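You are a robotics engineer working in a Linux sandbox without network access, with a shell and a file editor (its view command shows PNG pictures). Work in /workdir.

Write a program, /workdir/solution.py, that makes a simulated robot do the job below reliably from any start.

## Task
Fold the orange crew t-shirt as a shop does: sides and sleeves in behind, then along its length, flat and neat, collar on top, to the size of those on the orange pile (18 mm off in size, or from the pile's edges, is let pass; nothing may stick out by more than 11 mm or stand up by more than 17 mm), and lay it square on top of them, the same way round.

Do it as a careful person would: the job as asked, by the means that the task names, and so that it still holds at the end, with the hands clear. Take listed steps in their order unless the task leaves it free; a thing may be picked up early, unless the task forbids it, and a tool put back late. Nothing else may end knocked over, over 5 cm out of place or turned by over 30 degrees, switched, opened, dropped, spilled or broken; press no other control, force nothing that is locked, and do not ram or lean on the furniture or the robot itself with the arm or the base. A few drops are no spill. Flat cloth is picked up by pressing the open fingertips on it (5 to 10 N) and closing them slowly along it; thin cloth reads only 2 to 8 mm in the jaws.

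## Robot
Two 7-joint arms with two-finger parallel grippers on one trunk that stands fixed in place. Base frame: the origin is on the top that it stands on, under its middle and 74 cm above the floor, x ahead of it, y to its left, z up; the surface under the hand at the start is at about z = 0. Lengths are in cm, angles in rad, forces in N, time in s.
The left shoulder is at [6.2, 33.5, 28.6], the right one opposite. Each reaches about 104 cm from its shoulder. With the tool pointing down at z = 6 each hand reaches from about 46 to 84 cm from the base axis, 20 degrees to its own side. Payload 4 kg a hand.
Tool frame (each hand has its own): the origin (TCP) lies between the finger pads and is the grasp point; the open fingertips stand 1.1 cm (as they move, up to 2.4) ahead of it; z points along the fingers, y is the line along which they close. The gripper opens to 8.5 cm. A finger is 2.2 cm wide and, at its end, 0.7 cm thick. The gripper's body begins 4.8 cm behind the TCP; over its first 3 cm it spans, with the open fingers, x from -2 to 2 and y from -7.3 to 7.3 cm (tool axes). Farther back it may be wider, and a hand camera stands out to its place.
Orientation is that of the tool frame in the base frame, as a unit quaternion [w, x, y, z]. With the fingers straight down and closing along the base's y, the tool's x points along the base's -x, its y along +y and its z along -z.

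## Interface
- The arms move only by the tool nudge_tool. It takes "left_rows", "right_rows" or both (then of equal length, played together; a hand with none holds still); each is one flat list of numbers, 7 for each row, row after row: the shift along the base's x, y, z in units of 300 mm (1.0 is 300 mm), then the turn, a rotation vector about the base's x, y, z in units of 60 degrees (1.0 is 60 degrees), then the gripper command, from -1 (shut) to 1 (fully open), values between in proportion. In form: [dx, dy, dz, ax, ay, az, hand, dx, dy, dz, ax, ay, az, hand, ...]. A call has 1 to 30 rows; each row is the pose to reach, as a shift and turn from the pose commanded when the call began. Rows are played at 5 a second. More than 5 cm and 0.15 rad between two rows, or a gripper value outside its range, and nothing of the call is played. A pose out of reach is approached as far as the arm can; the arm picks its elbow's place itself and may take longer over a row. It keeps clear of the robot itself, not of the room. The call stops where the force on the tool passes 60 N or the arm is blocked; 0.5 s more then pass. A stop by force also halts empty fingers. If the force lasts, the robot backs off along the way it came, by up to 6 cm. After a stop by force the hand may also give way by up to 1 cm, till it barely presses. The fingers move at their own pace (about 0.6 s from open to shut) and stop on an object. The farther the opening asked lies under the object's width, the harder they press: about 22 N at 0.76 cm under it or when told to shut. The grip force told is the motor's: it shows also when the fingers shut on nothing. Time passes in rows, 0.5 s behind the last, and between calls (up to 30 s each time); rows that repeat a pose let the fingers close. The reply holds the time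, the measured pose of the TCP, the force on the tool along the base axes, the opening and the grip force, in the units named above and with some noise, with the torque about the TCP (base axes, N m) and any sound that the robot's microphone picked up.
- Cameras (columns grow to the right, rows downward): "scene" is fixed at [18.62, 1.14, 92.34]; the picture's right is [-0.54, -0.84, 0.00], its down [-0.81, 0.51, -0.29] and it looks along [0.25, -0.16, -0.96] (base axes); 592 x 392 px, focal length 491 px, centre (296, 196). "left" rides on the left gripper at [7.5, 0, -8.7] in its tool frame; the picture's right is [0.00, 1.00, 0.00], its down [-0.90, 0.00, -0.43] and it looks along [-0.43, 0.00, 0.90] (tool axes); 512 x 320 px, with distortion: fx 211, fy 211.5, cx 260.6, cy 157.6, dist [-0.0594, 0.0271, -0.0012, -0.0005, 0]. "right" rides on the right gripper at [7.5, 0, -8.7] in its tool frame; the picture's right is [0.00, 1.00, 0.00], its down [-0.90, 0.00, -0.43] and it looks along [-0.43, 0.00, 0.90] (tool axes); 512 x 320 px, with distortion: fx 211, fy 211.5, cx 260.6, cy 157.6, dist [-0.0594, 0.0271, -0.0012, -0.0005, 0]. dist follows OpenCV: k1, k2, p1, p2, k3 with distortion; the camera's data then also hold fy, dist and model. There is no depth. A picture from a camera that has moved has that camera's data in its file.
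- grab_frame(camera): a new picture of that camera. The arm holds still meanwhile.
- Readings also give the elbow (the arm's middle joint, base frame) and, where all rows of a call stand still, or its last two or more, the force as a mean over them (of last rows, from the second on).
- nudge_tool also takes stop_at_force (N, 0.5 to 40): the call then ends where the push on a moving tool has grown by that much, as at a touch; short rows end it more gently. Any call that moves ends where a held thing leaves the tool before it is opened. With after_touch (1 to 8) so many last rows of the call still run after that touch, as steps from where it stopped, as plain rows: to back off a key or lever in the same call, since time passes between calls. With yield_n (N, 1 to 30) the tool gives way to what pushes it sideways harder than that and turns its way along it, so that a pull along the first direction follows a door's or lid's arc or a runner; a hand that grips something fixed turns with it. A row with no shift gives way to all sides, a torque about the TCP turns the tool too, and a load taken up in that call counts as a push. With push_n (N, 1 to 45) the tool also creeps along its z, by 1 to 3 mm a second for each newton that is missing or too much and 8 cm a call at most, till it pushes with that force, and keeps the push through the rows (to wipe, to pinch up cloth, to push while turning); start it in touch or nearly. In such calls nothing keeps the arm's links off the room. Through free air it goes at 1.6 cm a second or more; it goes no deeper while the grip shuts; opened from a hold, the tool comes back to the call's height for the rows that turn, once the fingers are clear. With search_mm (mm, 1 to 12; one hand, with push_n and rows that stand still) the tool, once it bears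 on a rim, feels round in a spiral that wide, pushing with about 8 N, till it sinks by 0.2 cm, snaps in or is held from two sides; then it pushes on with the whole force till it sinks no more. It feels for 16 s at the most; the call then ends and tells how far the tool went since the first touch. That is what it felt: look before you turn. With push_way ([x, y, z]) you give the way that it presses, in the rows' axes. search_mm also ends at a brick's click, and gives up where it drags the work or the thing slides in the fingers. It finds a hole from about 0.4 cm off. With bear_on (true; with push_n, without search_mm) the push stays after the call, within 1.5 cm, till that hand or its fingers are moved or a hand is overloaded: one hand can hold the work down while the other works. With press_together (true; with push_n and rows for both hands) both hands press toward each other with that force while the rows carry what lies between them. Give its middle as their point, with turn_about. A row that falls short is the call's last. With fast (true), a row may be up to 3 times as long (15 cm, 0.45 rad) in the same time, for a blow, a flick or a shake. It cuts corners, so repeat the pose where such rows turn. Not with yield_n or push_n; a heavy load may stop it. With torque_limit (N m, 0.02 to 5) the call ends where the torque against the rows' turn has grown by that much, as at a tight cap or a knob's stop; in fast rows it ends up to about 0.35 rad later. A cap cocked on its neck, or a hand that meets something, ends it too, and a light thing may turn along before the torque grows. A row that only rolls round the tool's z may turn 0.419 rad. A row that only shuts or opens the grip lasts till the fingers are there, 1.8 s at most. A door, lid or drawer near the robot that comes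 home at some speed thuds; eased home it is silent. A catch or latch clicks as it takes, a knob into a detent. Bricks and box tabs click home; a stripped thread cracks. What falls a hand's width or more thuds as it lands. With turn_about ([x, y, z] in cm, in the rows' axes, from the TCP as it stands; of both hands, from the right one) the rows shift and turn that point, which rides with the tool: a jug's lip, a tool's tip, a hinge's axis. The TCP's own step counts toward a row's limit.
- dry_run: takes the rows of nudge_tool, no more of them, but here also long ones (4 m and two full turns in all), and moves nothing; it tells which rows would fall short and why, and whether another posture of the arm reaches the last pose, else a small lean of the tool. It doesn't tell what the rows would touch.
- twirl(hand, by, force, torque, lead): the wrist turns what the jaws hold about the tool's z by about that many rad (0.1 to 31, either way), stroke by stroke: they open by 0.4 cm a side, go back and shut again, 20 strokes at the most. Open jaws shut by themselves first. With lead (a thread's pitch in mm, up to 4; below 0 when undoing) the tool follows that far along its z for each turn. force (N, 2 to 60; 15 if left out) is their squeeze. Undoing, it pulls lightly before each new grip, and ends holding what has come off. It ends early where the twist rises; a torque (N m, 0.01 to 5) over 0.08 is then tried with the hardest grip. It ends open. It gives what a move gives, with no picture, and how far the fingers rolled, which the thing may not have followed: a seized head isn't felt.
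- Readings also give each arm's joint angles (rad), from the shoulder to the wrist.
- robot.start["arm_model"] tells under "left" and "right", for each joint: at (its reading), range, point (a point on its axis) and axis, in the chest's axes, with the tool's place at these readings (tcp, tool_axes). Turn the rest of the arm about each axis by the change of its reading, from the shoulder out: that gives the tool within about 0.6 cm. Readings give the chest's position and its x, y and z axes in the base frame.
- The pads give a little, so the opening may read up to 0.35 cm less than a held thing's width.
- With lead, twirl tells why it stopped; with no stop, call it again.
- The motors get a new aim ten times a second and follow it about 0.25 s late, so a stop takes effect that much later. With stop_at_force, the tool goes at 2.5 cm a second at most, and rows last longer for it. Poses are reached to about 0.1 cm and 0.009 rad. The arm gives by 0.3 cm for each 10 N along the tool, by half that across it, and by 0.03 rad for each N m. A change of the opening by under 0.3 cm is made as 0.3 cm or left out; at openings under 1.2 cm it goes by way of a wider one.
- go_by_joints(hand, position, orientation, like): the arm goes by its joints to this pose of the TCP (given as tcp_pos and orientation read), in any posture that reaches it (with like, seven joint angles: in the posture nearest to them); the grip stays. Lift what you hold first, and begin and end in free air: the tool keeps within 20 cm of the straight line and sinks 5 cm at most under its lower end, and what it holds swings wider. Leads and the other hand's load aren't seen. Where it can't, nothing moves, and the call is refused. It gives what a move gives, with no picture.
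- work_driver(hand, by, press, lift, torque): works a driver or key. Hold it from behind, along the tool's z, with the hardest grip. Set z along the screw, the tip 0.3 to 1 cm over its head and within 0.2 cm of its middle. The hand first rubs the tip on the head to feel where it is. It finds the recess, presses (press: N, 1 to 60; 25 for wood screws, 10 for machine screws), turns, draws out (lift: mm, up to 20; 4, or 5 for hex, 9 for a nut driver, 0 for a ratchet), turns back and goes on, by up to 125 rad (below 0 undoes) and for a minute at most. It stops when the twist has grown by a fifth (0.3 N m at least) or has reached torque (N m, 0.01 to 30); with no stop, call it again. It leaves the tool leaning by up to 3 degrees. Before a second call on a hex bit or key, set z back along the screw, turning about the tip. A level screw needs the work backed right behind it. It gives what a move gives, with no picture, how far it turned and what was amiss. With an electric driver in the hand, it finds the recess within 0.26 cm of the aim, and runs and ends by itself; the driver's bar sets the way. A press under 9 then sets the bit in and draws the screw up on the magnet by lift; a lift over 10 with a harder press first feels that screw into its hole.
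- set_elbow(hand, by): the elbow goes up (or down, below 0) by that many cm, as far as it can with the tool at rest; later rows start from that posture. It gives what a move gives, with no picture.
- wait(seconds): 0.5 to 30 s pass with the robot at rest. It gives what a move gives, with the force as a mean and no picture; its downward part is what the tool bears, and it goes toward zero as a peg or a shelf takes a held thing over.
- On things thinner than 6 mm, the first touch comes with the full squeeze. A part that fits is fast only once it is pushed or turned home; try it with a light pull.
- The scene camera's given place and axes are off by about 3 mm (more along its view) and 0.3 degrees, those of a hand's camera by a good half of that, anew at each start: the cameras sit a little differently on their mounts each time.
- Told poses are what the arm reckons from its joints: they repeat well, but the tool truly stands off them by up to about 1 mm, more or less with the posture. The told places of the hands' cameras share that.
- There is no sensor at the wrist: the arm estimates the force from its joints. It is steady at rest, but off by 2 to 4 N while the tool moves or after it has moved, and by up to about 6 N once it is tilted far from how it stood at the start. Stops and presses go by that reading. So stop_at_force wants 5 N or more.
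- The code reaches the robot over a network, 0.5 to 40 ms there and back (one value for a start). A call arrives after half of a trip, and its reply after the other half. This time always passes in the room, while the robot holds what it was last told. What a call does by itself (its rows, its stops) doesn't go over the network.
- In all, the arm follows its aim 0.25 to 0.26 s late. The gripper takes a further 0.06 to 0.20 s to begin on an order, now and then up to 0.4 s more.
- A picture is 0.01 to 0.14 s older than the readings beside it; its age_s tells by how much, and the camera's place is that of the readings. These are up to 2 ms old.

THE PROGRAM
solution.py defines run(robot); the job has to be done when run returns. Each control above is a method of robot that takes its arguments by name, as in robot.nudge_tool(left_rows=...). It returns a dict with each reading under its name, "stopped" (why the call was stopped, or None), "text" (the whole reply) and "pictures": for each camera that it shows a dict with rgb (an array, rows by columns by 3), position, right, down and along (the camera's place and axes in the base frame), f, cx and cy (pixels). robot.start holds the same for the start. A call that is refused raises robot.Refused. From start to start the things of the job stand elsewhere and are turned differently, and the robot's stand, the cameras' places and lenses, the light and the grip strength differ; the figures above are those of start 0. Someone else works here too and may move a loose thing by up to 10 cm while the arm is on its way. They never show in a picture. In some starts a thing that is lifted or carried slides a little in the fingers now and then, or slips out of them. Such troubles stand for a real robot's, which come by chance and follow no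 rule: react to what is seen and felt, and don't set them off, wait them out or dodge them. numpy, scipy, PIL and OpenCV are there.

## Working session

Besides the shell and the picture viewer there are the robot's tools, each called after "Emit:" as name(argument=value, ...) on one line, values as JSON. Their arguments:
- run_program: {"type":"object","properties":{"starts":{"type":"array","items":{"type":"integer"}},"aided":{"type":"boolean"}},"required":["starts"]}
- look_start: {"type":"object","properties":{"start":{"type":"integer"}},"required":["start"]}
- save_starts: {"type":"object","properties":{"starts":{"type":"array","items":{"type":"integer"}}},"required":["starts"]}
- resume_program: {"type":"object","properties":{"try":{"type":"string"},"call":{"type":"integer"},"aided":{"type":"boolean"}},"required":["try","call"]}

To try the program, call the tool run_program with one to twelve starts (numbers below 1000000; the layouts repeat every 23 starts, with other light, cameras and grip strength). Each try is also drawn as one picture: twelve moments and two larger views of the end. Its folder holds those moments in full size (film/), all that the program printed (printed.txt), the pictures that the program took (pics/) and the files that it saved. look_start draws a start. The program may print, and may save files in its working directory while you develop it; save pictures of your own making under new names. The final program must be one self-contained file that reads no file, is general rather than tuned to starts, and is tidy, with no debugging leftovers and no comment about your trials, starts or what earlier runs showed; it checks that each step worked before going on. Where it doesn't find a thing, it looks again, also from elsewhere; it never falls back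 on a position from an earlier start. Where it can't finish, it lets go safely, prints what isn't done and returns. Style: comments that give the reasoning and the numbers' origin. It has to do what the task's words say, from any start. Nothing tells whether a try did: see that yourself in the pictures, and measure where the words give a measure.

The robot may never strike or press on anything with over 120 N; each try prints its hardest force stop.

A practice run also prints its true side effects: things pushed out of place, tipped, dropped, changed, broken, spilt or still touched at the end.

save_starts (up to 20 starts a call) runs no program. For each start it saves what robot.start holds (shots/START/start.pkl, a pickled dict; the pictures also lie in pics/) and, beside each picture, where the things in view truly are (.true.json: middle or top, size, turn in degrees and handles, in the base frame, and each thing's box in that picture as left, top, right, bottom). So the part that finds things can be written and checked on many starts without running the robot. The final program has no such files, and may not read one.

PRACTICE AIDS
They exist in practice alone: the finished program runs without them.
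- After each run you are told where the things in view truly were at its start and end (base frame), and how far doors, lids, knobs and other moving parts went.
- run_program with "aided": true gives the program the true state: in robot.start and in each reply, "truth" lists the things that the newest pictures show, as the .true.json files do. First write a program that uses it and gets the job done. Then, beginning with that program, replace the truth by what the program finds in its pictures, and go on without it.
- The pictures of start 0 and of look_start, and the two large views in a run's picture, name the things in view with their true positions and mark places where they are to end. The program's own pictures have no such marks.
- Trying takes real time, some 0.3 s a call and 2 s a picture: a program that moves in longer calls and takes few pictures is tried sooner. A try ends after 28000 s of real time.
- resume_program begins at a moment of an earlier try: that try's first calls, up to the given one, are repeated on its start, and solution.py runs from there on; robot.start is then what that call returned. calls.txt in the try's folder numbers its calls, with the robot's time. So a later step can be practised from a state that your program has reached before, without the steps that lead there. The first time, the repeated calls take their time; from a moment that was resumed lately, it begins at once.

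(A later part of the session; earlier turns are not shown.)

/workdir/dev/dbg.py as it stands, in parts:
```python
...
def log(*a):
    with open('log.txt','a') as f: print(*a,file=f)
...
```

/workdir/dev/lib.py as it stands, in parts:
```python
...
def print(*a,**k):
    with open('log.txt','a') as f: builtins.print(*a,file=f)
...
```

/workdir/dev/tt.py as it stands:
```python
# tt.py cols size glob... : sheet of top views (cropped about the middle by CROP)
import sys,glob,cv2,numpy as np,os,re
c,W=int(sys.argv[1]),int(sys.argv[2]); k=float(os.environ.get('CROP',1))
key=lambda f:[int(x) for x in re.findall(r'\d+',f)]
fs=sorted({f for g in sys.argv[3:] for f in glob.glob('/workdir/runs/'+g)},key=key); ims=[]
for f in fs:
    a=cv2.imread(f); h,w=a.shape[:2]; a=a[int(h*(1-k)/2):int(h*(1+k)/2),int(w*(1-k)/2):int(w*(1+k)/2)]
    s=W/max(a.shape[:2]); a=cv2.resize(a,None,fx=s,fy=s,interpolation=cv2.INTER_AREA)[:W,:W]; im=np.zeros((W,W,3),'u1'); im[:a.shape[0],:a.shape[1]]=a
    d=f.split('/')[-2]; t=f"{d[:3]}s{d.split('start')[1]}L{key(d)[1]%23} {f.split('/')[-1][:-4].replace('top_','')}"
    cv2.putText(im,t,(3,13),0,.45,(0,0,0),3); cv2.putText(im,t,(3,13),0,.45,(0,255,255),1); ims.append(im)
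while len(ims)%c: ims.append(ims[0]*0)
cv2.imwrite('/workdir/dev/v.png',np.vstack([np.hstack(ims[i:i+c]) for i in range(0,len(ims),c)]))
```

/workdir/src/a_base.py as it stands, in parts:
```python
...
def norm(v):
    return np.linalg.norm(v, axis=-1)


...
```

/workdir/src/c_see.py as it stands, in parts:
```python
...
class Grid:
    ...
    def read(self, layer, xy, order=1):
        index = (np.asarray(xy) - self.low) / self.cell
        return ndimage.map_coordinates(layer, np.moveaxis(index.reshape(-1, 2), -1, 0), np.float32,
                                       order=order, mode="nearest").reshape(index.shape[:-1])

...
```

```bash
cd /workdir; cat > dev/lg.sh <<'X'
#!/bin/bash
# lg.sh run [pattern]
for d in /workdir/runs/$1*; do s=${d##*start}; echo "== ${d##*/} L$((s%23))"; grep -E "${2:-NOTE|SEE|LEN|SIDE|FIT|WID|STAY|Trouble|Error|WHY|^no|END}" $d/log.txt | sed 's/ cpu [0-9]*//' | cut -c1-${W:-170}; done
X
chmod +x dev/lg.sh; dev/lg.sh 058 | grep -v 'NOTE pile\|NOTE planned\|SEE heap'
```

```text
== 058_start460 L0
NOTE lay ('right',) [36.0, 12.0] 180 90 58.0 0.07 0.05 0.04
SEE lane area 550 print 0 unseen 0.0 centre [38.2 -9.7]
LEN 45.60701700396552
NOTE lay ('right',) [36.0, 12.0] 180 90 58.0 0.07 0.05 0.04
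SEE lane area 710 print 2 unseen 0.0 centre [ 35.3 -12.5]
LEN 55.78586290450296
NOTE lay ('right', 'left') [54.0, -12.0] -90 0 33.0 0.46 0.41 0.13
SEE diag area 1276 print 54 unseen 0.0 centre [ 40.8 -10.7]
SIDE [ 19.75 -23.  ] [ 53.25 -41.  ] 38.029593739612835
NOTE lay ('left', 'right') [54.0, 2.0] 130 40 48.0 2.18 2.01 0.82
SEE side area 1337 print 0 unseen 0.0 centre [39.2 -8.7]
FIT [ 61.3 -24.9] 143 [[0.65, 0.21, 0.92], [0.32, 0.0, 0.28]]
NOTE lay ('left', 'right') [54.0, 4.0] 130 40 48.0 1.44 1.25 0.88
NOTE lay ('left', 'right') [18.0, -28.0] 90 180 45.31 3.37 3.24 2.15
SEE side area 1405 print 21 unseen 0.0 centre [38.8 -6.6]
FIT [ 63.7 -17.9] 152 [[0.46, 1.14, 1.04], [0.09, 0.0, 0.11]]
NOTE lay ('left', 'right') [60.0, 0.0] 110 20 48.0 2.12 1.72 0.82
NOTE lay ('left', 'right') [18.0, -28.0] 90 180 45.31 3.51 3.24 2.15
SEE side area 1160 print 0 unseen 0.0 centre [43.5 -3.7]
FIT [ 70.4 -19. ] 146 [[0.43, 0.0, 0.38], [0.32, 0.0, 0.43]]
END real 1100 sim 299.5
== 058_start461 L1
NOTE lay ('right',) [46.0, -42.0] 30 -60 58.0 0.14 0.12 0.09
SEE lane area 660 print 0 unseen 0.0 centre [ 34.8 -20.3]
LEN 48.75448697299562
NOTE lay ('right',) [46.0, -42.0] 30 -60 58.0 0.15 0.12 0.09
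SEE lane area 528 print 0 unseen 0.0 centre [ 35.9 -21.1]
LEN 52.293044470560325
NOTE lay ('left', 'right') [50.0, -10.0] 90 0 26.0 0.8 0.74 0.08
SEE diag area 1186 print 0 unseen 0.0 centre [39.  -9.7]
SIDE [ 18.5 -20.5] [ 48.75 -40.  ] 35.99045012221992
NOTE lay ('left', 'right') [52.0, -6.0] 120 30 42.0 1.92 1.8 1.25
SEE side area 1201 print 21 unseen 0.0 centre [ 38.1 -13.8]
FIT [ 60.1 -31.8] 138 [[0.62, 2.87, 0.45], [0.26, 0.0, 0.56]]
NOTE lay ('left', 'right') [52.0, -6.0] 120 30 42.0 4.85 4.79 1.25
SEE side area 1110 print 44 unseen 0.0 centre [ 37.  -12.7]
FIT [ 68.1 -17.7] 167 [[0.33, 0.0, 0.24], [0.21, 0.0, 0.28]]
no the arms do not reach the holds
no the arms do not reach the holds
NOTE lay ('right', 'left') [46.0, -34.0] -140 -50 48.0 2.78 1.94 0.57
NOTE lay ('left', 'right') [52.0, -6.0] 120 30 42.0 1.9 1.79 1.25
SEE side area 1006 print 48 unseen 0.0 centre [ 40.7 -17.7]
FIT [ 68.3 -34.1] 144 [[0.49, 0.59, 0.26], [0.57, 0.0, 1.09]]
no the arms do not reach the holds
no the arms do not reach the holds
END real 1048 sim 278.8
== 058_start462 L2
NOTE lay ('left',) [28.0, -14.0] -10 -100 58.0 0.06 0.04 0.02
    raise Trouble("the fingers hold no cloth")
<run_path>.Trouble: the fingers hold no cloth
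END real 98 sim 53.0
== 058_start464 L4
NOTE lay ('left',) [62.0, 20.0] 120 30 58.0 0.12 0.09 0.06
SEE lane area 573 print 0 unseen 0.0 centre [39.2  8.4]
LEN 48.70125768396541
NOTE lay ('left',) [62.0, 20.0] 120 30 58.0 0.1 0.08 0.06
SEE lane area 807 print 0 unseen 0.0 centre [37.8  4.8]
LEN 54.56933662781691
NOTE lay ('right', 'left') [48.0, 2.0] -130 -40 40.0 1.22 1.06 0.79
SEE diag area 991 print 49 unseen 0.0 centre [39.7  8.8]
SIDE [17.5253778  13.49902654] [ 28.5253778  -19.25097346] 34.54797389138761
NOTE lay ('left', 'right') [24.0, 26.0] 60 150 49.45 2.37 1.85 1.1
    raise Trouble(stopped)
<run_path>.Trouble: stopped in row 16 (left hand): the force on the tool passed its limit at 60 N (the readings are from after the stop); the commanded pose is now the me
END real 735 sim 176.9
== 058_start465 L5
NOTE lay ('left',) [28.0, -14.0] -10 -100 58.0 0.06 0.03 0.02
SEE lane area 633 print 0 unseen 0.0 centre [33.5  7.9]
LEN 46.7713854830066
NOTE lay ('left',) [28.0, -14.0] -10 -100 58.0 0.05 0.03 0.02
SEE lane area 620 print 0 unseen 0.0 centre [33.4 11.8]
LEN 50.55009891187158
NOTE lay ('left', 'right') [48.0, 2.0] 50 -40 40.0 0.81 0.64 0.48
SEE diag area 1059 print 0 unseen 0.0 centre [41.2  8.6]
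SIDE [20.0253778   7.74902654] [ 31.0253778  -18.75097346] 28.692333470807146
NOTE lay ('left', 'right') [62.0, 14.0] 70 -20 48.0 0.89 0.5 0.12
SEE side area 1424 print 0 unseen 0.0 centre [42.4 20.8]
FIT [23.6 31.1] -33 [[0.3, 1.99, 0.47], [0.0, 1.84, 0.0]]
END real 759 sim 184.2
== 058_start468 L8
NOTE lay ('left',) [24.0, -20.0] -10 -100 58.0 0.44 0.34 0.29
SEE lane area 627 print 0 unseen 0.0 centre [30.8  1.8]
LEN 46.22228899567826
NOTE lay ('right',) [32.0, 4.0] 120 30 58.0 0.21 0.18 0.17
SEE lane area 575 print 0 unseen 0.0 centre [11.2 -8.1]
LEN 48.15210275782357
NOTE lay ('left', 'right') [8.0, -14.0] -160 -70 33.0 3.63 2.97 2.23
    raise Trouble(stopped)
<run_path>.Trouble: the pose was not reached
END real 545 sim 150.6
== 058_start469 L9
NOTE lay ('left',) [26.0, -12.0] -10 -100 58.0 0.08 0.04 0.03
SEE lane area 660 print 0 unseen 0.0 centre [32.4 11.3]
LEN 49.11275292630214
NOTE lay ('left',) [26.0, -12.0] -10 -100 58.0 0.06 0.04 0.03
SEE lane area 602 print 0 unseen 0.0 centre [31.4  8.8]
LEN 53.37661004597426
NOTE lay ('left', 'right') [42.0, 4.0] 50 -40 33.0 1.54 1.21 0.75
SEE diag area 1241 print 0 unseen 0.0 centre [32.7 11.9]
SIDE [ 8.7753778  18.24902654] [ 23.5253778  -17.00097346] 38.211582013834494
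NOTE lay ('left', 'right') [54.0, 4.0] 60 -30 42.0 2.66 1.96 0.96
SEE side area 1114 print 32 unseen 0.0 centre [40.3 11.4]
FIT [ 38.1 -17.2] 78 [[0.15, 0.46, 0.23], [0.11, 0.0, 0.04]]
NOTE lay ('left', 'right') [18.0, 40.0] 110 -160 -1.0 3.15 2.88 2.16
no the arms do not reach the holds
SEE strip area 959 print 60 unseen 0.0 centre [26.2 43.7]
WID 47.4 [[-9.8, 10.3], [-9.9, 10.0], [-10.2, 10.0], [-10.3, 10.1], [-10.2, 10.2], [-10.3, 10.3], [-10.3, 10.2], [-10.3, 10.6], [-10.0, 10.9]] print [32.1 -1.1]
WHY 0.0 left  | right 
STAY 11.007437434873996 2.007437434873996
WHY 0.0 left  | right 
WHY 0.0 left  | right 
WHY 0.0 left  | right 
WHY 0.0 left 6:0.9near@[5.0, -11.0, 7.0] | right 
WHY 0.0 left  | right 
WHY 0.0 left  | right 
WHY 0.0 left  | right 
WHY 0.0 left  | right 
WHY 0.0 left  | right 
WHY 0.0 left  | right 
WHY 0.0 left  | right 
WHY 0.0 left 5:5.5near@[-1.0, 2.0, 17.0] 6:11.9near@[-8.0, -7.0, 7.0] 7:8.1near@[-10.0, -9.0, 4.0] 8:2.8near@[-12.0, -12.0, 6.0] 9:0.9near@[-12.0, -12.0, 14.0] | right 
WHY 0.0 left  | right 
WHY 0.0 left  | right 
WHY 0.0 left  | right 0:6.6miss@[32.0, 48.0, 11.0] 1:4.2miss@[32.0, 48.0, 2.0]
WHY 0.0 left  | right 
WHY 0.0 left  | right 
WHY 0.0 left  | right 
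WHY 0.0 left  | right 
WHY 0.0 left  | right 
WHY 0.0 left 0:1.5j3@[17.0, 22.0, 11.0] 1:8.5miss@[17.0, 22.0, 2.0] 2:1.4j3@[17.0, 22.0, 6.0] 5:5.4near@[-1.0, -0.0, 17.0] 6:9.5near@[-8.0, -9.0, 7.0] 7:8.7near@[-10.0, -
WHY 0.0 left  | right 
WHY 0.0 left  | right 
NOTE slide ('left', 'right') [4.0, -8.0] 0 6.18 10.71
SEE strip area 943 print 59 unseen 0.0 centre [29.8 35.9]
WID 47.2 [[-10.0, 10.1], [-10.0, 9.8], [-9.7, 9.8], [-9.9, 9.8], [-10.2, 10.0], [-10.2, 10.1], [-10.5, 10.2], [-10.2, 10.6], [-9.9, 10.9]] print [31.9 -1.1]
STAY 5.751833632422133 5.170497955387928
WHY 0.0 left  | right 
WHY 0.0 left  | right 
WHY 0.0 left  | right 
WHY 0.0 left  | right 
WHY 0.0 left  | right 
WHY 0.0 left  | right 
WHY 0.0 left  | right 
WHY 0.0 left  | right 
WHY 0.0 left  | right 
WHY 0.0 left  | right 0:6.7miss@[25.0, 51.0, 11.0] 1:4.3miss@[25.0, 51.0, 2.0]
WHY 0.0 left  | right 
WHY 0.0 left  | right 
WHY 0.0 left  | right 
WHY 0.0 left 5:5.3near@[-4.0, 3.0, 17.0] 6:13.7near@[-11.0, -6.0, 7.0] 7:9.8near@[-13.0, -8.0, 4.0] 8:4.0near@[-15.0, -11.0, 6.0] 9:1.6near@[-15.0, -11.0, 14.0] | right 6
WHY 0.0 left  | right 
WHY 0.0 left  | right 0:35.8miss@[31.0, 50.0, 11.0] 1:28.6miss@[31.0, 50.0, 2.0] 2:8.3miss@[32.0, 50.0, 6.0]
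WHY 0.0 left  | right 
WHY 0.0 left  | right 
WHY 0.0 left  | right 5:7.8near@[9.0, -30.0, 17.0] 6:27.1miss@[2.0, -38.0, 7.0] 7:7.4wall@[-0.0, -41.0, 4.0] 8:5.2wall@[-3.0, -44.0, 6.0] 9:2.3wall@[-3.0, -44.0, 14.0]
WHY 0.0 left  | right 
WHY 0.0 left  | right 
WHY 0.0 left 5:5.5near@[-2.0, 1.0, 17.0] 6:10.2near@[-9.0, -8.0, 7.0] 7:6.1near@[-11.0, -10.0, 4.0] 8:1.8near@[-13.0, -13.0, 6.0] | right 
WHY 0.0 left  | right 
NOTE slide ('left', 'right') [-2.0, 0.0] 10 6.02 5.45
NOTE tuck ('right', 'left') [38.1, 13.8] 110 0.85
SEE packet area 506 print 51 unseen 0.0 centre [40.3  5.4]
END real 1528 sim 344.1
== 058_start471 L11
NOTE lay ('left',) [64.0, 28.0] 110 20 58.0 0.11 0.08 0.07
SEE lane area 563 print 0 unseen 0.0 centre [42.3 19.4]
LEN 45.970778762165864
NOTE lay ('left',) [64.0, 28.0] 110 20 58.0 0.12 0.08 0.07
SEE lane area 634 print 0 unseen 0.0 centre [39.7 18.9]
LEN 52.135040999312544
NOTE lay ('right', 'left') [44.0, 4.0] -130 -40 33.0 0.99 0.94 0.6
SEE diag area 1354 print 0 unseen 0.0 centre [32.3 14. ]
SIDE [ 7.2753778  14.49902654] [ 25.5253778  -16.25097346] 35.757866267438274
NOTE lay ('left', 'right') [54.0, -2.0] 50 -40 48.0 2.72 2.0 0.99
SEE side area 1102 print 44 unseen 0.0 centre [38.9 11.4]
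FIT [52.5 27. ] -138 [[0.07, 0.0, 0.0], [0.82, 1.65, 2.75]]
no the arms do not reach the holds
NOTE lay ('right', 'left') [52.0, -4.0] -130 -40 48.0 1.01 0.94 0.63
    raise Trouble("the shirt was not found")
<run_path>.Trouble: the shirt was not found
END real 957 sim 244.7
== 058_start474 L14
NOTE lay ('left',) [36.0, -28.0] 0 -90 58.0 0.05 0.02 0.01
SEE lane area 628 print 0 unseen 0.0 centre [38.3 -4.5]
LEN 48.15729435921416
NOTE lay ('left',) [36.0, -28.0] 0 -90 58.0 0.04 0.02 0.01
SEE lane area 580 print 0 unseen 0.0 centre [38.2 -0.9]
LEN 50.25
NOTE lay ('left', 'right') [54.0, 0.0] 90 0 33.0 0.41 0.34 0.04
SEE diag area 1017 print 0 unseen 0.0 centre [45.5  2.3]
SIDE [ 30.5 -12. ] [ 55.25 -26.  ] 28.435233426156362
NOTE lay ('left', 'right') [62.0, 6.0] 100 10 48.0 0.64 0.59 0.22
SEE side area 1184 print 0 unseen 0.0 centre [38.8  2.6]
FIT [64.4  3.1] -170 [[1.66, 0.0, 3.53], [0.32, 0.01, 0.51]]
NOTE lay ('right', 'left') [54.0, -2.0] -130 -40 48.0 0.93 0.75 0.32
SEE side area 1528 print 63 unseen 0.0 centre [39.  11.1]
FIT [62.9 24.1] -150 [[0.25, 0.0, 0.29], [0.39, 0.66, 0.42]]
no the arms do not reach the holds
NOTE lay ('right', 'left') [28.0, -30.0] -70 -160 -6.0 1.24 1.13 0.55
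SEE strip area 1016 print 63 unseen 0.0 centre [ 36.2 -25. ]
WID 49.4 [[-11.0, 10.9], [-11.1, 10.9], [-10.8, 11.1], [-10.8, 10.9], [-10.5, 10.7], [-10.3, 10.4], [-10.4, 10.1], [-10.4, 10.4], [-10.3, 10.1]] print [32.6  0.5]
STAY 1.2552422215235164 0.4129888147675549
NOTE tuck ('left', 'right') [28.3, -1.9] -71 1.61
SEE packet area 511 print 48 unseen 0.0 centre [25.7  5.8]
END real 1162 sim 300.9
== 058_start478 L18
NOTE lay ('right',) [40.0, 6.0] 170 80 58.0 0.06 0.03 0.02
SEE lane area 681 print 0 unseen 0.0 centre [ 36.2 -16.8]
LEN 47.16990566028302
NOTE lay ('right',) [40.0, 6.0] 170 80 58.0 0.09 0.05 0.02
SEE lane area 670 print 0 unseen 0.0 centre [ 35.3 -22.6]
LEN 54.69232121605372
NOTE lay ('right', 'left') [50.0, -16.0] -90 0 33.0 1.14 1.02 0.45
SEE diag area 676 print 0 unseen 0.0 centre [ 42.6 -17.5]
SIDE [ 27.25 -20.25] [ 50.  -43.5] 32.52883336364832
NOTE lay ('left', 'right') [58.0, -20.0] 100 10 42.0 1.24 1.13 0.55
    raise Trouble(stopped)
<run_path>.Trouble: the pose was not reached
END real 689 sim 152.6
== 058_start479 L19
NOTE lay ('left',) [42.0, 0.0] 70 -20 58.0 0.18 0.15 0.15
SEE lane area 612 print 3 unseen 0.0 centre [20.3  9.9]
LEN 45.859840819610355
NOTE lay ('right',) [42.0, 0.0] 110 20 58.0 0.32 0.21 0.16
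    raise Trouble(stopped)
<run_path>.Trouble: the pose was not reached
END real 297 sim 96.8
== 058_start481 L21
NOTE lay ('left',) [60.0, 14.0] 120 30 58.0 0.26 0.23 0.16
SEE lane area 541 print 0 unseen 0.0 centre [38.7  2.1]
LEN 46.355285567020296
NOTE lay ('right',) [42.0, 0.0] 110 20 58.0 0.24 0.15 0.1
SEE lane area 664 print 0 unseen 0.0 centre [15.2 -9.7]
LEN 56.13599558215744
NOTE lay ('right', 'left') [46.0, 0.0] -130 -40 40.0 2.29 1.5 1.0
    raise Trouble(stopped)
<run_path>.Trouble: the pose was not reached
END real 450 sim 124.7
```

```bash
cd /workdir; python3 dev/tt.py 8 250 '058_start46[0145]/top_*' '058_start469/top_*' '058_start47[148]/top_*'
```

```text
(no output)
```

View /workdir/dev/v.png

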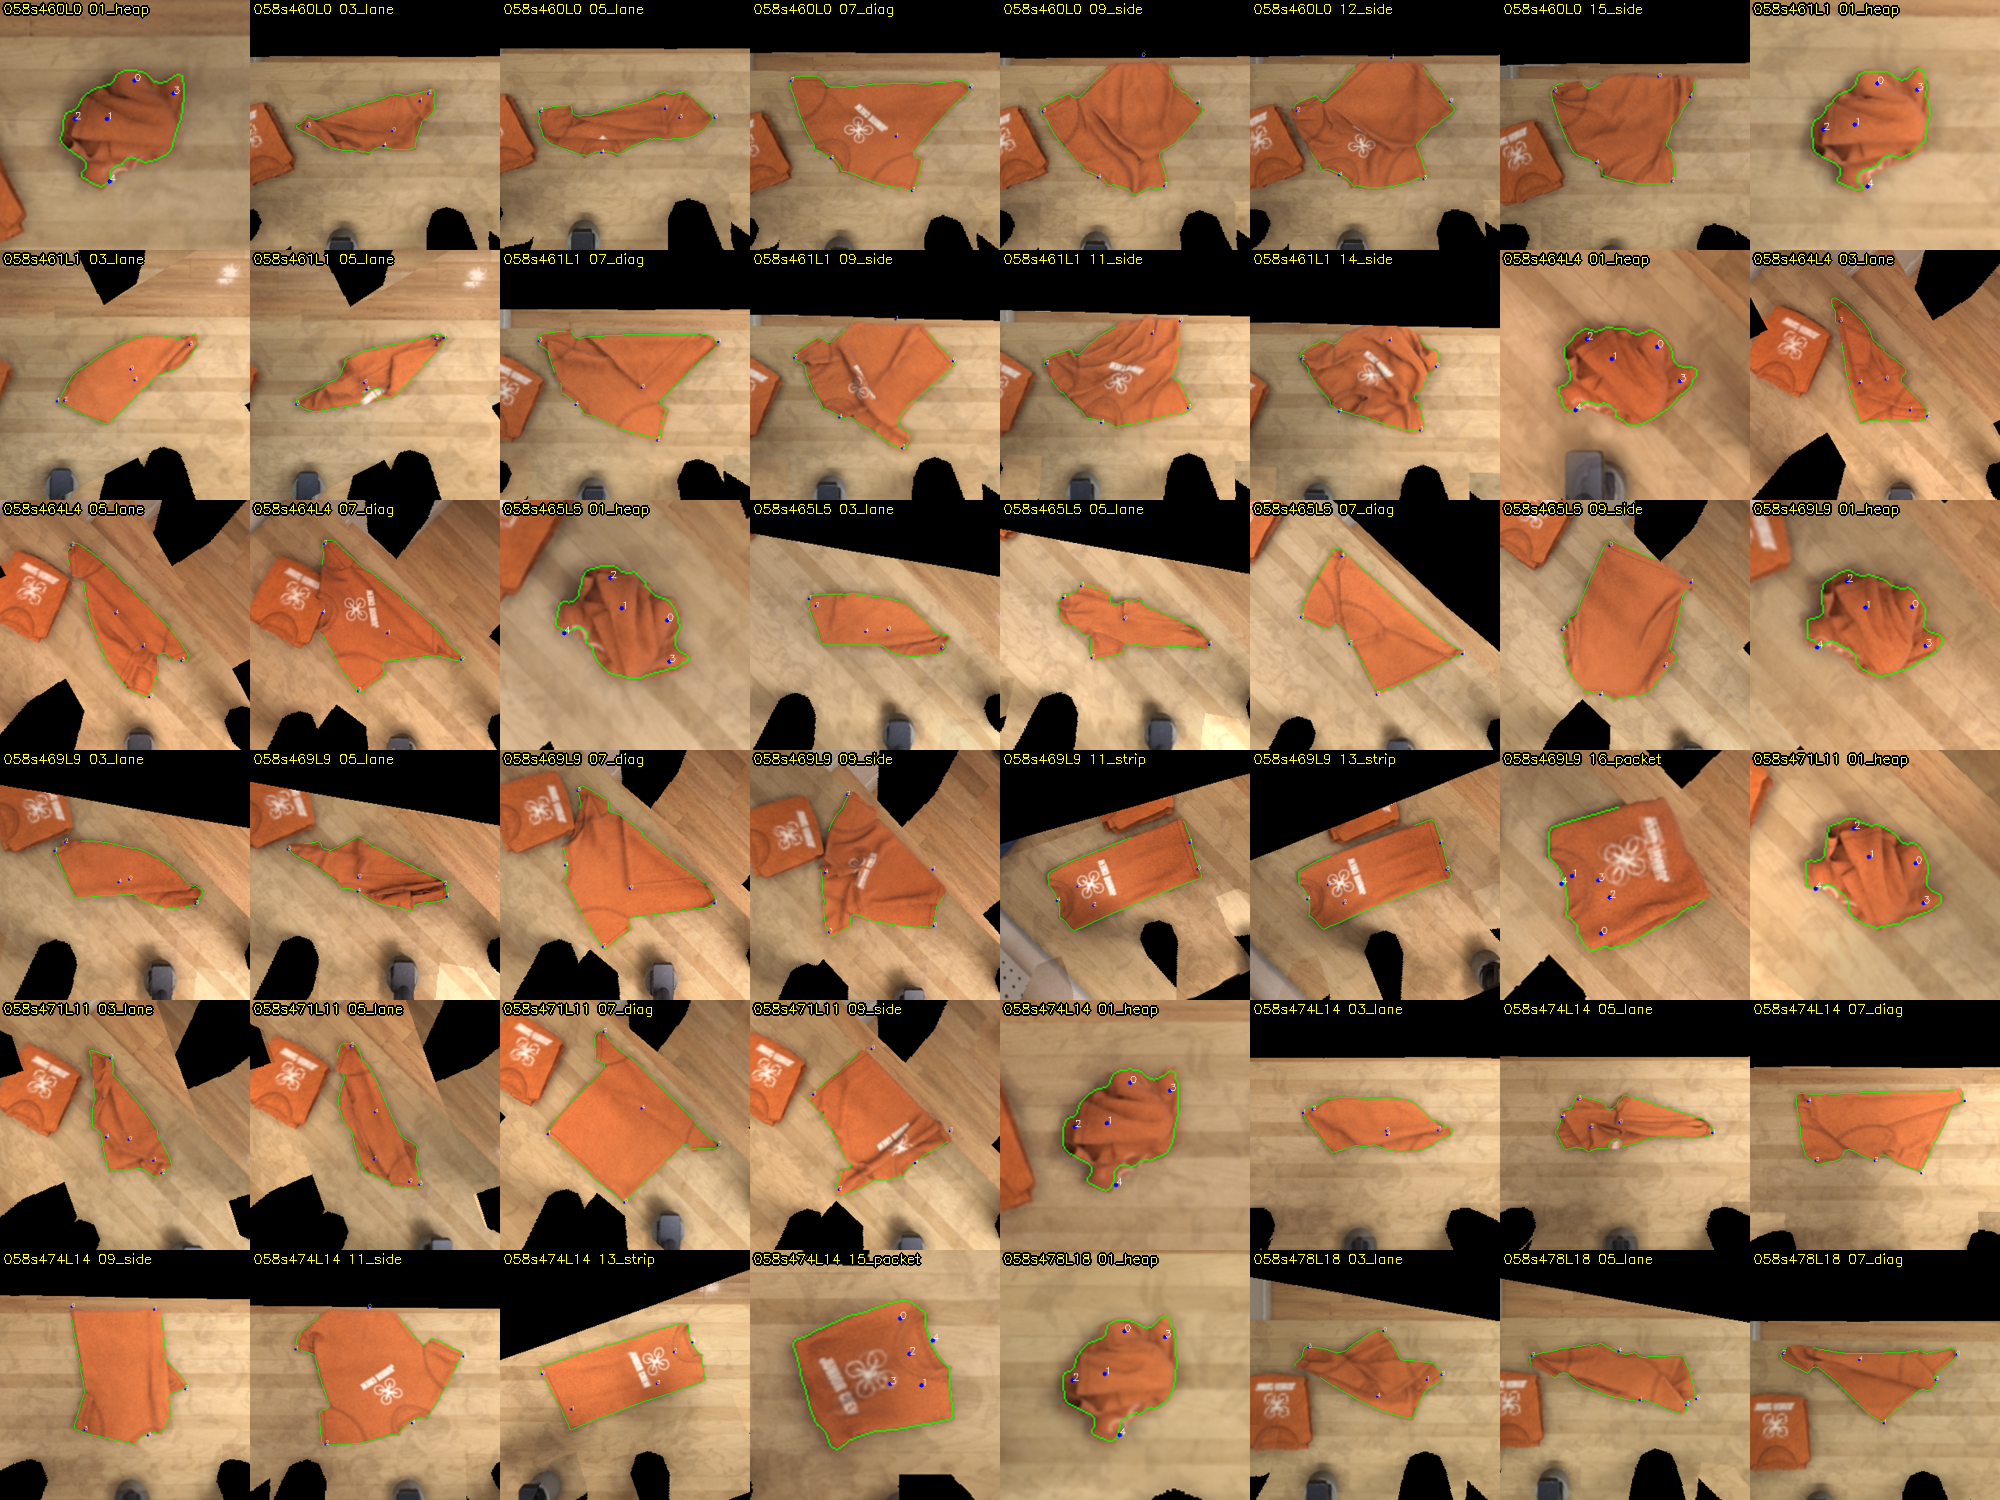

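```bash
cd /workdir; grep -n -A24 "NOTE lay ('right', 'left') \[52.0, -4.0\]" runs/058_start471/log.txt | cut -c1-200; echo; for s in 462 464 478 479 481; do echo == $s; grep -B7 Traceback runs/058_start$s/log.txt | cut -c1-230; done
```

```text
102:NOTE lay ('right', 'left') [52.0, -4.0] -130 -40 48.0 1.01 0.94 0.63 cpu 16
103-#85 go_by  t=183.6 real=5 r:[33.3, -11.0, 11.1] F[0.5, -0.3, -0.4] o8.49 
104-#86 go_by  t=186.4 real=2 l:[60.4, 17.4, 11.0] F[0.5, -0.1, 0.2] o8.51 
105-#87 pic[20] right  [[62.9, 12.3, -8.5], [48.3, 31.0, 0.2], [18.0, 22.8, 0.1], [36.7, -12.7, -9.3]] [26.4, -1.6, 0.2] 0.64 4.2
106-#88 pic[21] left  [[62.9, 12.3, -8.5], [48.3, 31.0, 0.2], [18.0, 22.8, 0.1], [36.7, -12.7, -9.3]] [26.4, -1.6, 0.2] 0.64 4.2
107-#89 nudge  t=188.2 real=4 l:[60.3, 17.2, 2.3] F[0.1, -1.9, 1.1] o5.04 r:[32.9, -11.5, 2.4] F[1.3, -0.6, 1.5] o5.04 
108-#90 nudge  t=190.2 real=11 l:[58.5, 16.1, 2.7] F[2.2, 2.8, 4.7] o0.44 r:[34.0, -9.6, 2.6] F[-0.2, -2.1, 8.0] o0.32 
109-#91 nudge  t=194.1 real=25 l:[25.3, 38.9, 54.0] F[1.8, 0.4, -1.2] o0.39 r:[5.1, 14.8, 54.0] F[-0.6, -0.1, -1.4] o0.32 
110-#92 nudge  t=194.8 real=6 l:[25.7, 39.2, 54.0] F[0.3, -1.3, -0.1] o0.39 r:[4.8, 14.5, 54.0] F[-0.7, 0.6, -1.3] o0.32 
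111-#93 nudge  t=195.6 real=4 l:[26.0, 39.6, 54.0] F[-0.9, -0.3, -1.2] o0.39 r:[4.5, 14.1, 54.0] F[-0.3, 1.5, -2.1] o0.32 
112-#94 nudge  t=196.3 real=5 l:[26.3, 40.0, 54.0] F[1.2, -0.7, -1.4] o0.39 r:[4.2, 13.7, 54.0] F[0.7, 1.0, -0.6] o0.32 
113-#95 nudge  t=197.0 real=6 l:[26.6, 40.4, 54.0] F[-1.8, -1.9, -0.8] o0.39 r:[3.9, 13.4, 54.0] F[1.7, 0.4, -2.2] o0.32 
114-#96 nudge  t=197.7 real=5 l:[27.0, 40.8, 54.0] F[-0.2, -0.5, -1.0] o0.39 r:[3.6, 12.9, 54.0] F[1.4, 0.3, -1.4] o0.32 
115-#97 nudge  t=198.4 real=6 l:[27.2, 41.1, 53.9] F[-0.1, -1.0, 0.1] o0.39 r:[3.2, 12.5, 54.0] F[0.2, 0.4, -1.0] o0.32 
116-#98 nudge  t=199.1 real=5 l:[27.6, 41.5, 54.0] F[2.0, -0.7, 0.9] o0.39 r:[2.9, 12.2, 54.0] F[0.7, 1.1, 0.1] o0.32 
117-#99 nudge  t=199.8 real=5 l:[27.9, 41.9, 54.0] F[1.1, -0.2, -2.0] o0.39 r:[2.6, 11.8, 54.0] F[1.1, 0.7, -0.4] o0.32 
118-#100 nudge  t=200.6 real=5 l:[28.2, 42.3, 54.0] F[-1.1, 0.1, -3.5] o0.39 r:[2.2, 11.4, 54.0] F[1.3, 1.0, -1.5] o0.32 
119-#101 nudge  t=201.3 real=5 l:[28.5, 42.6, 54.0] F[1.2, 0.2, -1.5] o0.39 r:[1.9, 11.0, 54.0] F[1.0, 1.1, -1.8] o0.32 
120-#102 nudge  t=205.6 real=28 l:[65.0, 11.5, 3.5] F[0.1, -1.2, -1.6] o0.39 r:[39.0, -19.3, 3.4] F[1.1, -0.3, 0.0] o0.32 
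121-#103 nudge  t=207.4 real=18 l:[65.7, 10.8, 3.7] F[-0.7, -1.2, -1.4] o4.07 r:[39.9, -20.0, 3.7] F[0.1, 1.0, -0.8] o4.0 
122-#104 nudge  t=208.3 real=5 l:[68.0, 8.8, 4.9] F[-0.3, -2.0, -1.4] o4.07 r:[42.1, -21.9, 4.8] F[-0.4, 0.2, -0.3] o4.0 
123-#105 nudge  t=209.2 real=2 l:[68.0, 8.8, 14.0] F[-0.1, 1.1, -1.1] o8.49 r:[42.1, -22.0, 14.0] F[0.7, -0.8, -0.3] o8.51 
124-#106 go_by  t=212.9 real=3 l:[38.9, 23.5, 48.1] F[1.8, -0.7, -1.5] o8.49 
125-#107 go_by  t=218.4 real=4 r:[30.7, -2.0, 48.0] F[-1.8, 0.4, -1.1] o8.51 
126-#108 pic[22] left  [[51.9, 12.7, -73.8], [64.0, 12.9, -73.8], [49.2, -17.2, -73.9], [32.0, -7.7, -73.5]] [32.5, -15.8, -73.5] 0.41 -68.4

== 462
NOTE planned 0 cpu 10
NOTE lay ('left',) [28.0, -14.0] -10 -100 58.0 0.06 0.04 0.02 cpu 10
#14 go_by  t=45.7 real=13 l:[48.2, 42.9, 11.1] F[1.4, -0.7, -0.3] o8.51 
#15 go_by  t=49.8 real=4 r:[47.9, -33.0, 35.1] F[-1.5, 1.0, -1.6] o8.51 
#16 pic[6] left  [[55.1, 25.0, 0.2], [54.7, 33.3, 0.5], [59.2, 36.8, 0.1], [48.4, 22.4, 0.1]] [47.4, 41.5, 0.9] 0.18 8.8
#17 nudge  t=51.5 real=13 l:[48.3, 42.9, 2.8] F[0.4, -2.6, 10.2] o5.21 
#18 nudge  t=53.0 real=20 l:[49.8, 41.7, 3.2] F[-1.7, 1.4, 9.4] o0.0 
Traceback (most recent call last):
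== 464
#79 nudge  t=167.8 real=5 l:[76.0, 17.0, 54.0] F[-1.5, -2.0, -1.4] o0.28 r:[57.7, -14.4, 53.9] F[0.2, 0.9, -1.2] o0.32 
#80 nudge  t=168.6 real=5 l:[76.2, 17.4, 54.0] F[0.7, -0.8, -0.7] o0.28 r:[57.4, -14.9, 54.0] F[0.4, 1.5, -1.2] o0.32 
#81 nudge  t=169.4 real=6 l:[76.4, 17.9, 54.0] F[-0.4, -2.9, 0.2] o0.28 r:[57.2, -15.3, 54.0] F[0.8, 1.6, -1.0] o0.32 
#82 nudge  t=170.2 real=5 l:[76.7, 18.2, 54.0] F[-1.4, -1.0, -1.0] o0.28 r:[56.9, -15.6, 54.0] F[1.3, 1.7, -1.1] o0.32 
#83 nudge  t=170.9 real=6 l:[76.9, 18.6, 54.0] F[-0.2, -2.9, -0.9] o0.28 r:[56.8, -16.1, 54.0] F[1.2, 2.4, -1.4] o0.32 
#84 nudge  t=171.6 real=5 l:[77.1, 19.0, 54.0] F[-0.8, -3.5, -1.5] o0.28 r:[56.5, -16.5, 53.9] F[1.1, 2.7, -0.9] o0.32 
#85 nudge  t=176.9 real=39 l:[36.4, 42.0, 6.7] F[-4.6, 0.5, 12.6] o0.28 r:[16.5, 7.2, 6.8] F[0.4, 0.8, -0.4] o0.32 stopped in row 16 (left hand): the force on the tool passed its limit at 60 N (the readings are from after the
Traceback (most recent call last):
== 478
#70 nudge  t=148.4 real=48 l:[14.0, -12.8, 54.1] F[1.8, -0.4, 0.6] o0.35 r:[19.1, -41.8, 54.0] F[1.5, 0.7, -0.4] o0.33 
#71 nudge  t=149.1 real=5 l:[14.0, -12.3, 54.0] F[2.8, -0.5, 0.6] o0.35 r:[19.3, -42.3, 54.0] F[0.6, 2.2, -1.5] o0.33 
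#72 nudge  t=149.8 real=4 l:[13.9, -12.0, 54.0] F[2.1, -3.4, 1.5] o0.35 r:[19.4, -42.8, 54.0] F[0.1, 1.8, -1.1] o0.33 
#73 nudge  t=150.5 real=4 l:[13.9, -12.0, 54.0] F[2.1, -3.5, 1.5] o0.35 r:[19.5, -43.3, 54.0] F[-0.5, 2.6, -0.9] o0.33 
#74 nudge  t=151.2 real=4 l:[14.0, -12.0, 54.0] F[2.1, -3.8, 1.5] o0.35 r:[19.6, -43.8, 54.0] F[-1.2, 2.3, 0.2] o0.33 
#75 nudge  t=151.9 real=5 l:[14.0, -12.0, 54.0] F[2.2, -4.1, 1.5] o0.35 r:[19.7, -44.3, 53.9] F[0.2, 2.4, 0.3] o0.33 
#76 nudge  t=152.6 real=5 l:[14.0, -12.0, 54.0] F[2.3, -4.5, 1.5] o0.35 r:[19.7, -44.8, 54.0] F[1.6, 3.8, -0.8] o0.35 
Traceback (most recent call last):
== 479
#27 go_by  t=83.0 real=5 r:[48.1, -33.0, 34.9] F[-1.3, -0.5, 2.1] o8.53 
#28 go_by  t=86.8 real=4 l:[48.0, 33.1, 34.9] F[-0.4, -1.2, -0.3] o8.49 
#29 go_by  t=91.7 real=6 r:[0.6, 13.3, 11.1] F[-1.0, -0.8, 0.3] o8.53 
#30 pic[9] right  [[13.3, 2.2, 0.2], [3.1, 13.2, 0.1], [0.3, 12.6, 0.2], [38.9, 3.1, 0.1]] [18.9, 12.4, 4.9] 0.36 5.6
#31 nudge  t=93.4 real=7 r:[0.3, 13.4, 2.4] F[-0.5, -1.6, 4.7] o5.05 
#32 nudge  t=94.9 real=19 r:[2.4, 13.0, 2.7] F[-1.2, -0.2, 5.9] o0.28 
#33 nudge  t=96.8 real=28 r:[-2.6, 3.0, 29.5] F[-0.7, -0.2, -0.1] o0.28 
Traceback (most recent call last):
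== 481
#43 go_by  t=116.5 real=11 r:[-10.4, -16.5, 11.3] F[2.6, 1.1, 3.4] o8.51 
#44 go_by  t=119.5 real=3 l:[42.6, 0.9, 11.1] F[-0.8, 1.4, -1.1] o8.51 
#45 pic[12] right  [[-10.2, -17.5, 1.4], [8.1, -13.3, 1.7], [42.5, 0.2, 1.5], [-0.1, -17.2, 0.1]] [25.5, -6.8, 0.2] 0.38 3.3
#46 pic[13] left  [[-10.2, -17.5, 1.4], [8.1, -13.3, 1.7], [42.5, 0.2, 1.5], [-0.1, -17.2, 0.1]] [25.5, -6.8, 0.2] 0.38 3.3
#47 nudge  t=121.2 real=7 l:[42.5, 0.8, 2.4] F[0.3, 2.2, 5.4] o5.04 r:[-10.4, -16.5, 2.5] F[1.4, 0.7, 3.7] o4.99 
#48 nudge  t=122.8 real=14 l:[41.2, -1.0, 2.8] F[0.2, 1.5, 7.6] o0.48 r:[-9.3, -14.6, 2.7] F[-0.5, -2.9, 10.2] o0.29 
#49 nudge  t=124.7 real=20 l:[37.2, 16.0, 21.9] F[0.3, 2.2, 0.2] o0.45 r:[-5.1, -8.4, 21.6] F[1.9, -1.6, 0.8] o0.29 
Traceback (most recent call last):
```

View /workdir/runs/058_start479/film.png

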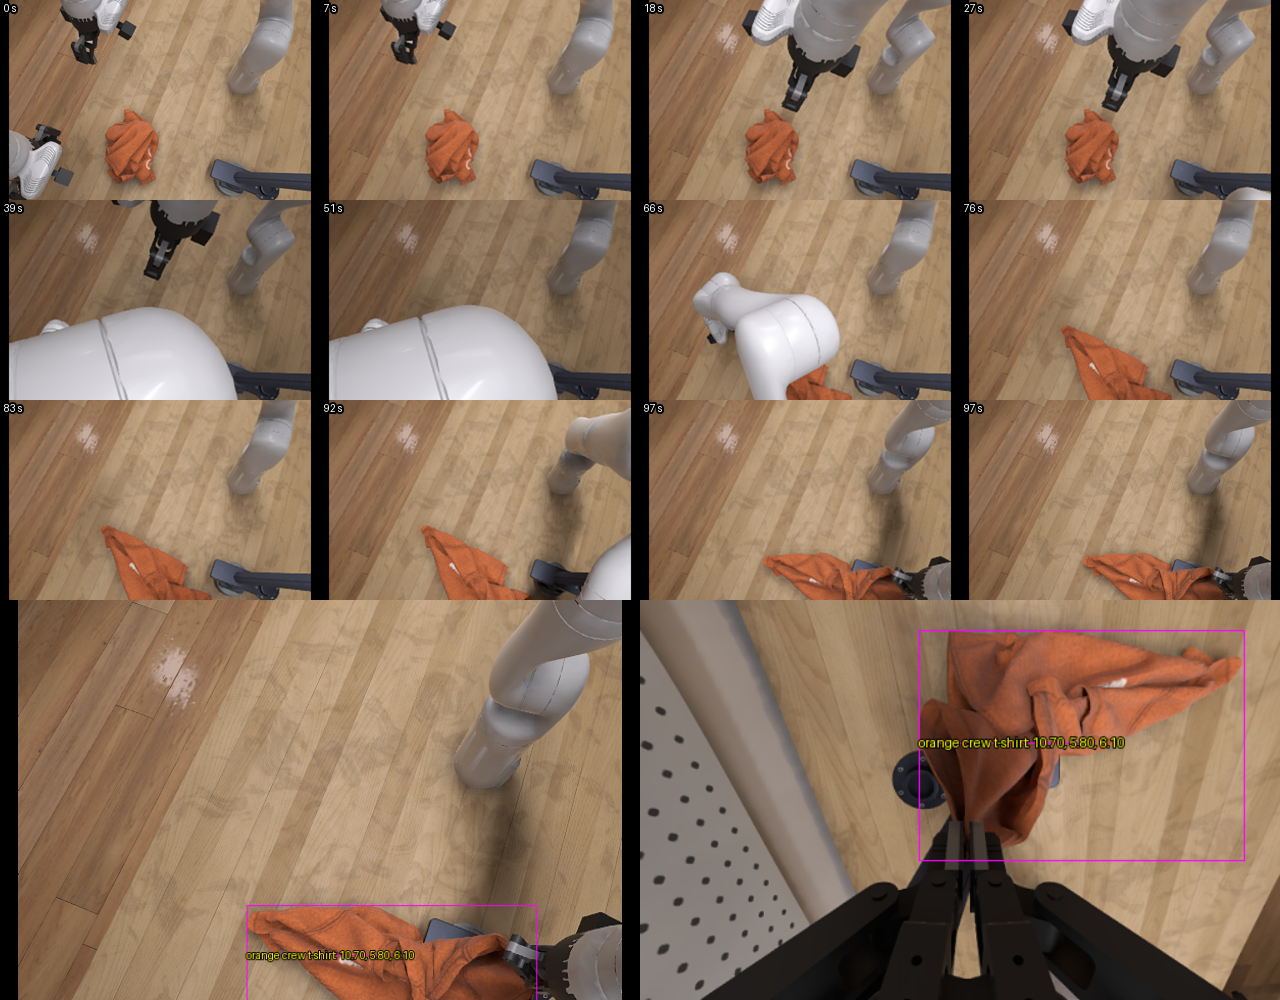

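```bash
cd /workdir; python3 dev/tt.py 4 480 '058_start46[01]/top_*side*' '058_start469/top_*side*' '058_start47[1]/top_*side*'; for s in 460 461 469 471 474 465; do echo == $s; python3 - <<X
import re,numpy as np
L=open('runs/058_start$s/log.txt').read().split('NOTE lay')[1:]
for b in L:
    l=b.split('\n'); hi=[x for x in l if 'nudge' in x and ' l:' in x and ' r:' in x]
    if len(hi)<4: continue
    P=[np.array([eval(m) for m in re.findall(r'[lr]:(\[.*?\])',x)]) for x in hi]; F=[np.array([eval(m) for m in re.findall(r'F(\[.*?\])',x)]) for x in hi]
    top=[(round(np.linalg.norm(p[0]-p[1]),1),round((f[1]-f[0])@(p[0]-p[1])/np.linalg.norm(p[0]-p[1])/2,1)) for p,f in zip(P,F) if p[0,2]>30]
    print(l[0][:55],' '.join(f'{a}/{b}' for a,b in top[:1]+top[-4:]))
X
done
```

```text
== 460
 ('right', 'left') [54.0, -12.0] -90 0 33.0 0.46 0.41 0 48.6/0.3 54.4/1.9 55.5/1.5 56.4/1.6 57.5/2.4
 ('left', 'right') [54.0, 2.0] 130 40 48.0 2.18 2.01 0. 31.4/-0.2 38.3/0.8 39.3/0.8 40.3/1.6 41.2/2.2
 ('left', 'right') [18.0, -28.0] 90 180 45.31 3.37 3.24 24.4/0.4 36.2/0.0 37.3/0.8 38.2/1.5 39.3/2.0
 ('left', 'right') [18.0, -28.0] 90 180 45.31 3.51 3.24 30.7/-0.0 37.7/0.8 38.7/1.5 39.6/1.3 40.7/1.6
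== 461
 ('left', 'right') [50.0, -10.0] 90 0 26.0 0.8 0.74 0.0 48.6/2.3 54.4/2.8 55.5/3.0 56.4/3.2 57.4/4.5
 ('left', 'right') [52.0, -6.0] 120 30 42.0 1.92 1.8 1. 31.4/0.8 37.4/1.1 38.3/0.6 39.3/1.9 40.2/3.3
 ('left', 'right') [52.0, -6.0] 120 30 42.0 4.85 4.79 1 31.4/0.3 38.2/1.6 39.3/0.9 40.2/0.9 41.4/1.0
 ('left', 'right') [52.0, -6.0] 120 30 42.0 1.9 1.79 1. 19.3/0.1 23.2/0.4 24.2/1.4 25.1/2.0 26.0/3.4
== 469
 ('left', 'right') [42.0, 4.0] 50 -40 33.0 1.54 1.21 0. 48.5/1.1 54.5/3.0 55.4/3.4 56.2/3.5 56.7/4.2
 ('left', 'right') [54.0, 4.0] 60 -30 42.0 2.66 1.96 0. 31.4/1.2 38.4/2.7 39.3/2.0 40.3/2.4 41.3/2.5
 ('left', 'right') [18.0, 40.0] 110 -160 -1.0 3.15 2.88 35.8/1.7 41.7/2.5 42.7/1.7 43.7/2.4 44.6/4.9
== 471
 ('right', 'left') [44.0, 4.0] -130 -40 33.0 0.99 0.94  48.6/0.8 51.5/2.8 52.5/2.5 53.4/2.7 54.3/4.3
 ('left', 'right') [54.0, -2.0] 50 -40 48.0 2.72 2.0 0. 31.4/0.1 36.3/0.6 37.3/1.9 38.3/1.8 39.1/3.6
 ('right', 'left') [52.0, -4.0] -130 -40 48.0 1.01 0.94 31.4/-1.0 38.3/0.3 39.3/0.3 40.4/1.1 41.3/0.3
== 474
 ('left', 'right') [54.0, 0.0] 90 0 33.0 0.41 0.34 0.04 47.2/0.3 52.1/2.8 53.2/2.2 54.1/2.7 55.1/4.0
 ('left', 'right') [62.0, 6.0] 100 10 48.0 0.64 0.59 0. 25.5/-0.6 30.3/2.8 31.4/2.8 32.3/3.0 33.2/4.8
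 ('right', 'left') [54.0, -2.0] -130 -40 48.0 0.93 0.75 31.4/0.7 32.4/-0.1 33.5/0.3 34.4/1.7 35.4/2.7
 ('right', 'left') [28.0, -30.0] -70 -160 -6.0 1.24 1.1 36.8/-0.5 40.7/0.9 41.9/1.4 42.8/2.6 43.7/3.9
== 465
 ('left', 'right') [48.0, 2.0] 50 -40 40.0 0.81 0.64 0. 47.6/0.4 50.5/3.0 51.6/2.6 52.5/3.1 53.3/4.1
 ('left', 'right') [62.0, 14.0] 70 -20 48.0 0.89 0.5 0. 25.7/0.0 28.7/1.3 29.7/1.9 30.6/3.2 31.6/4.7
```

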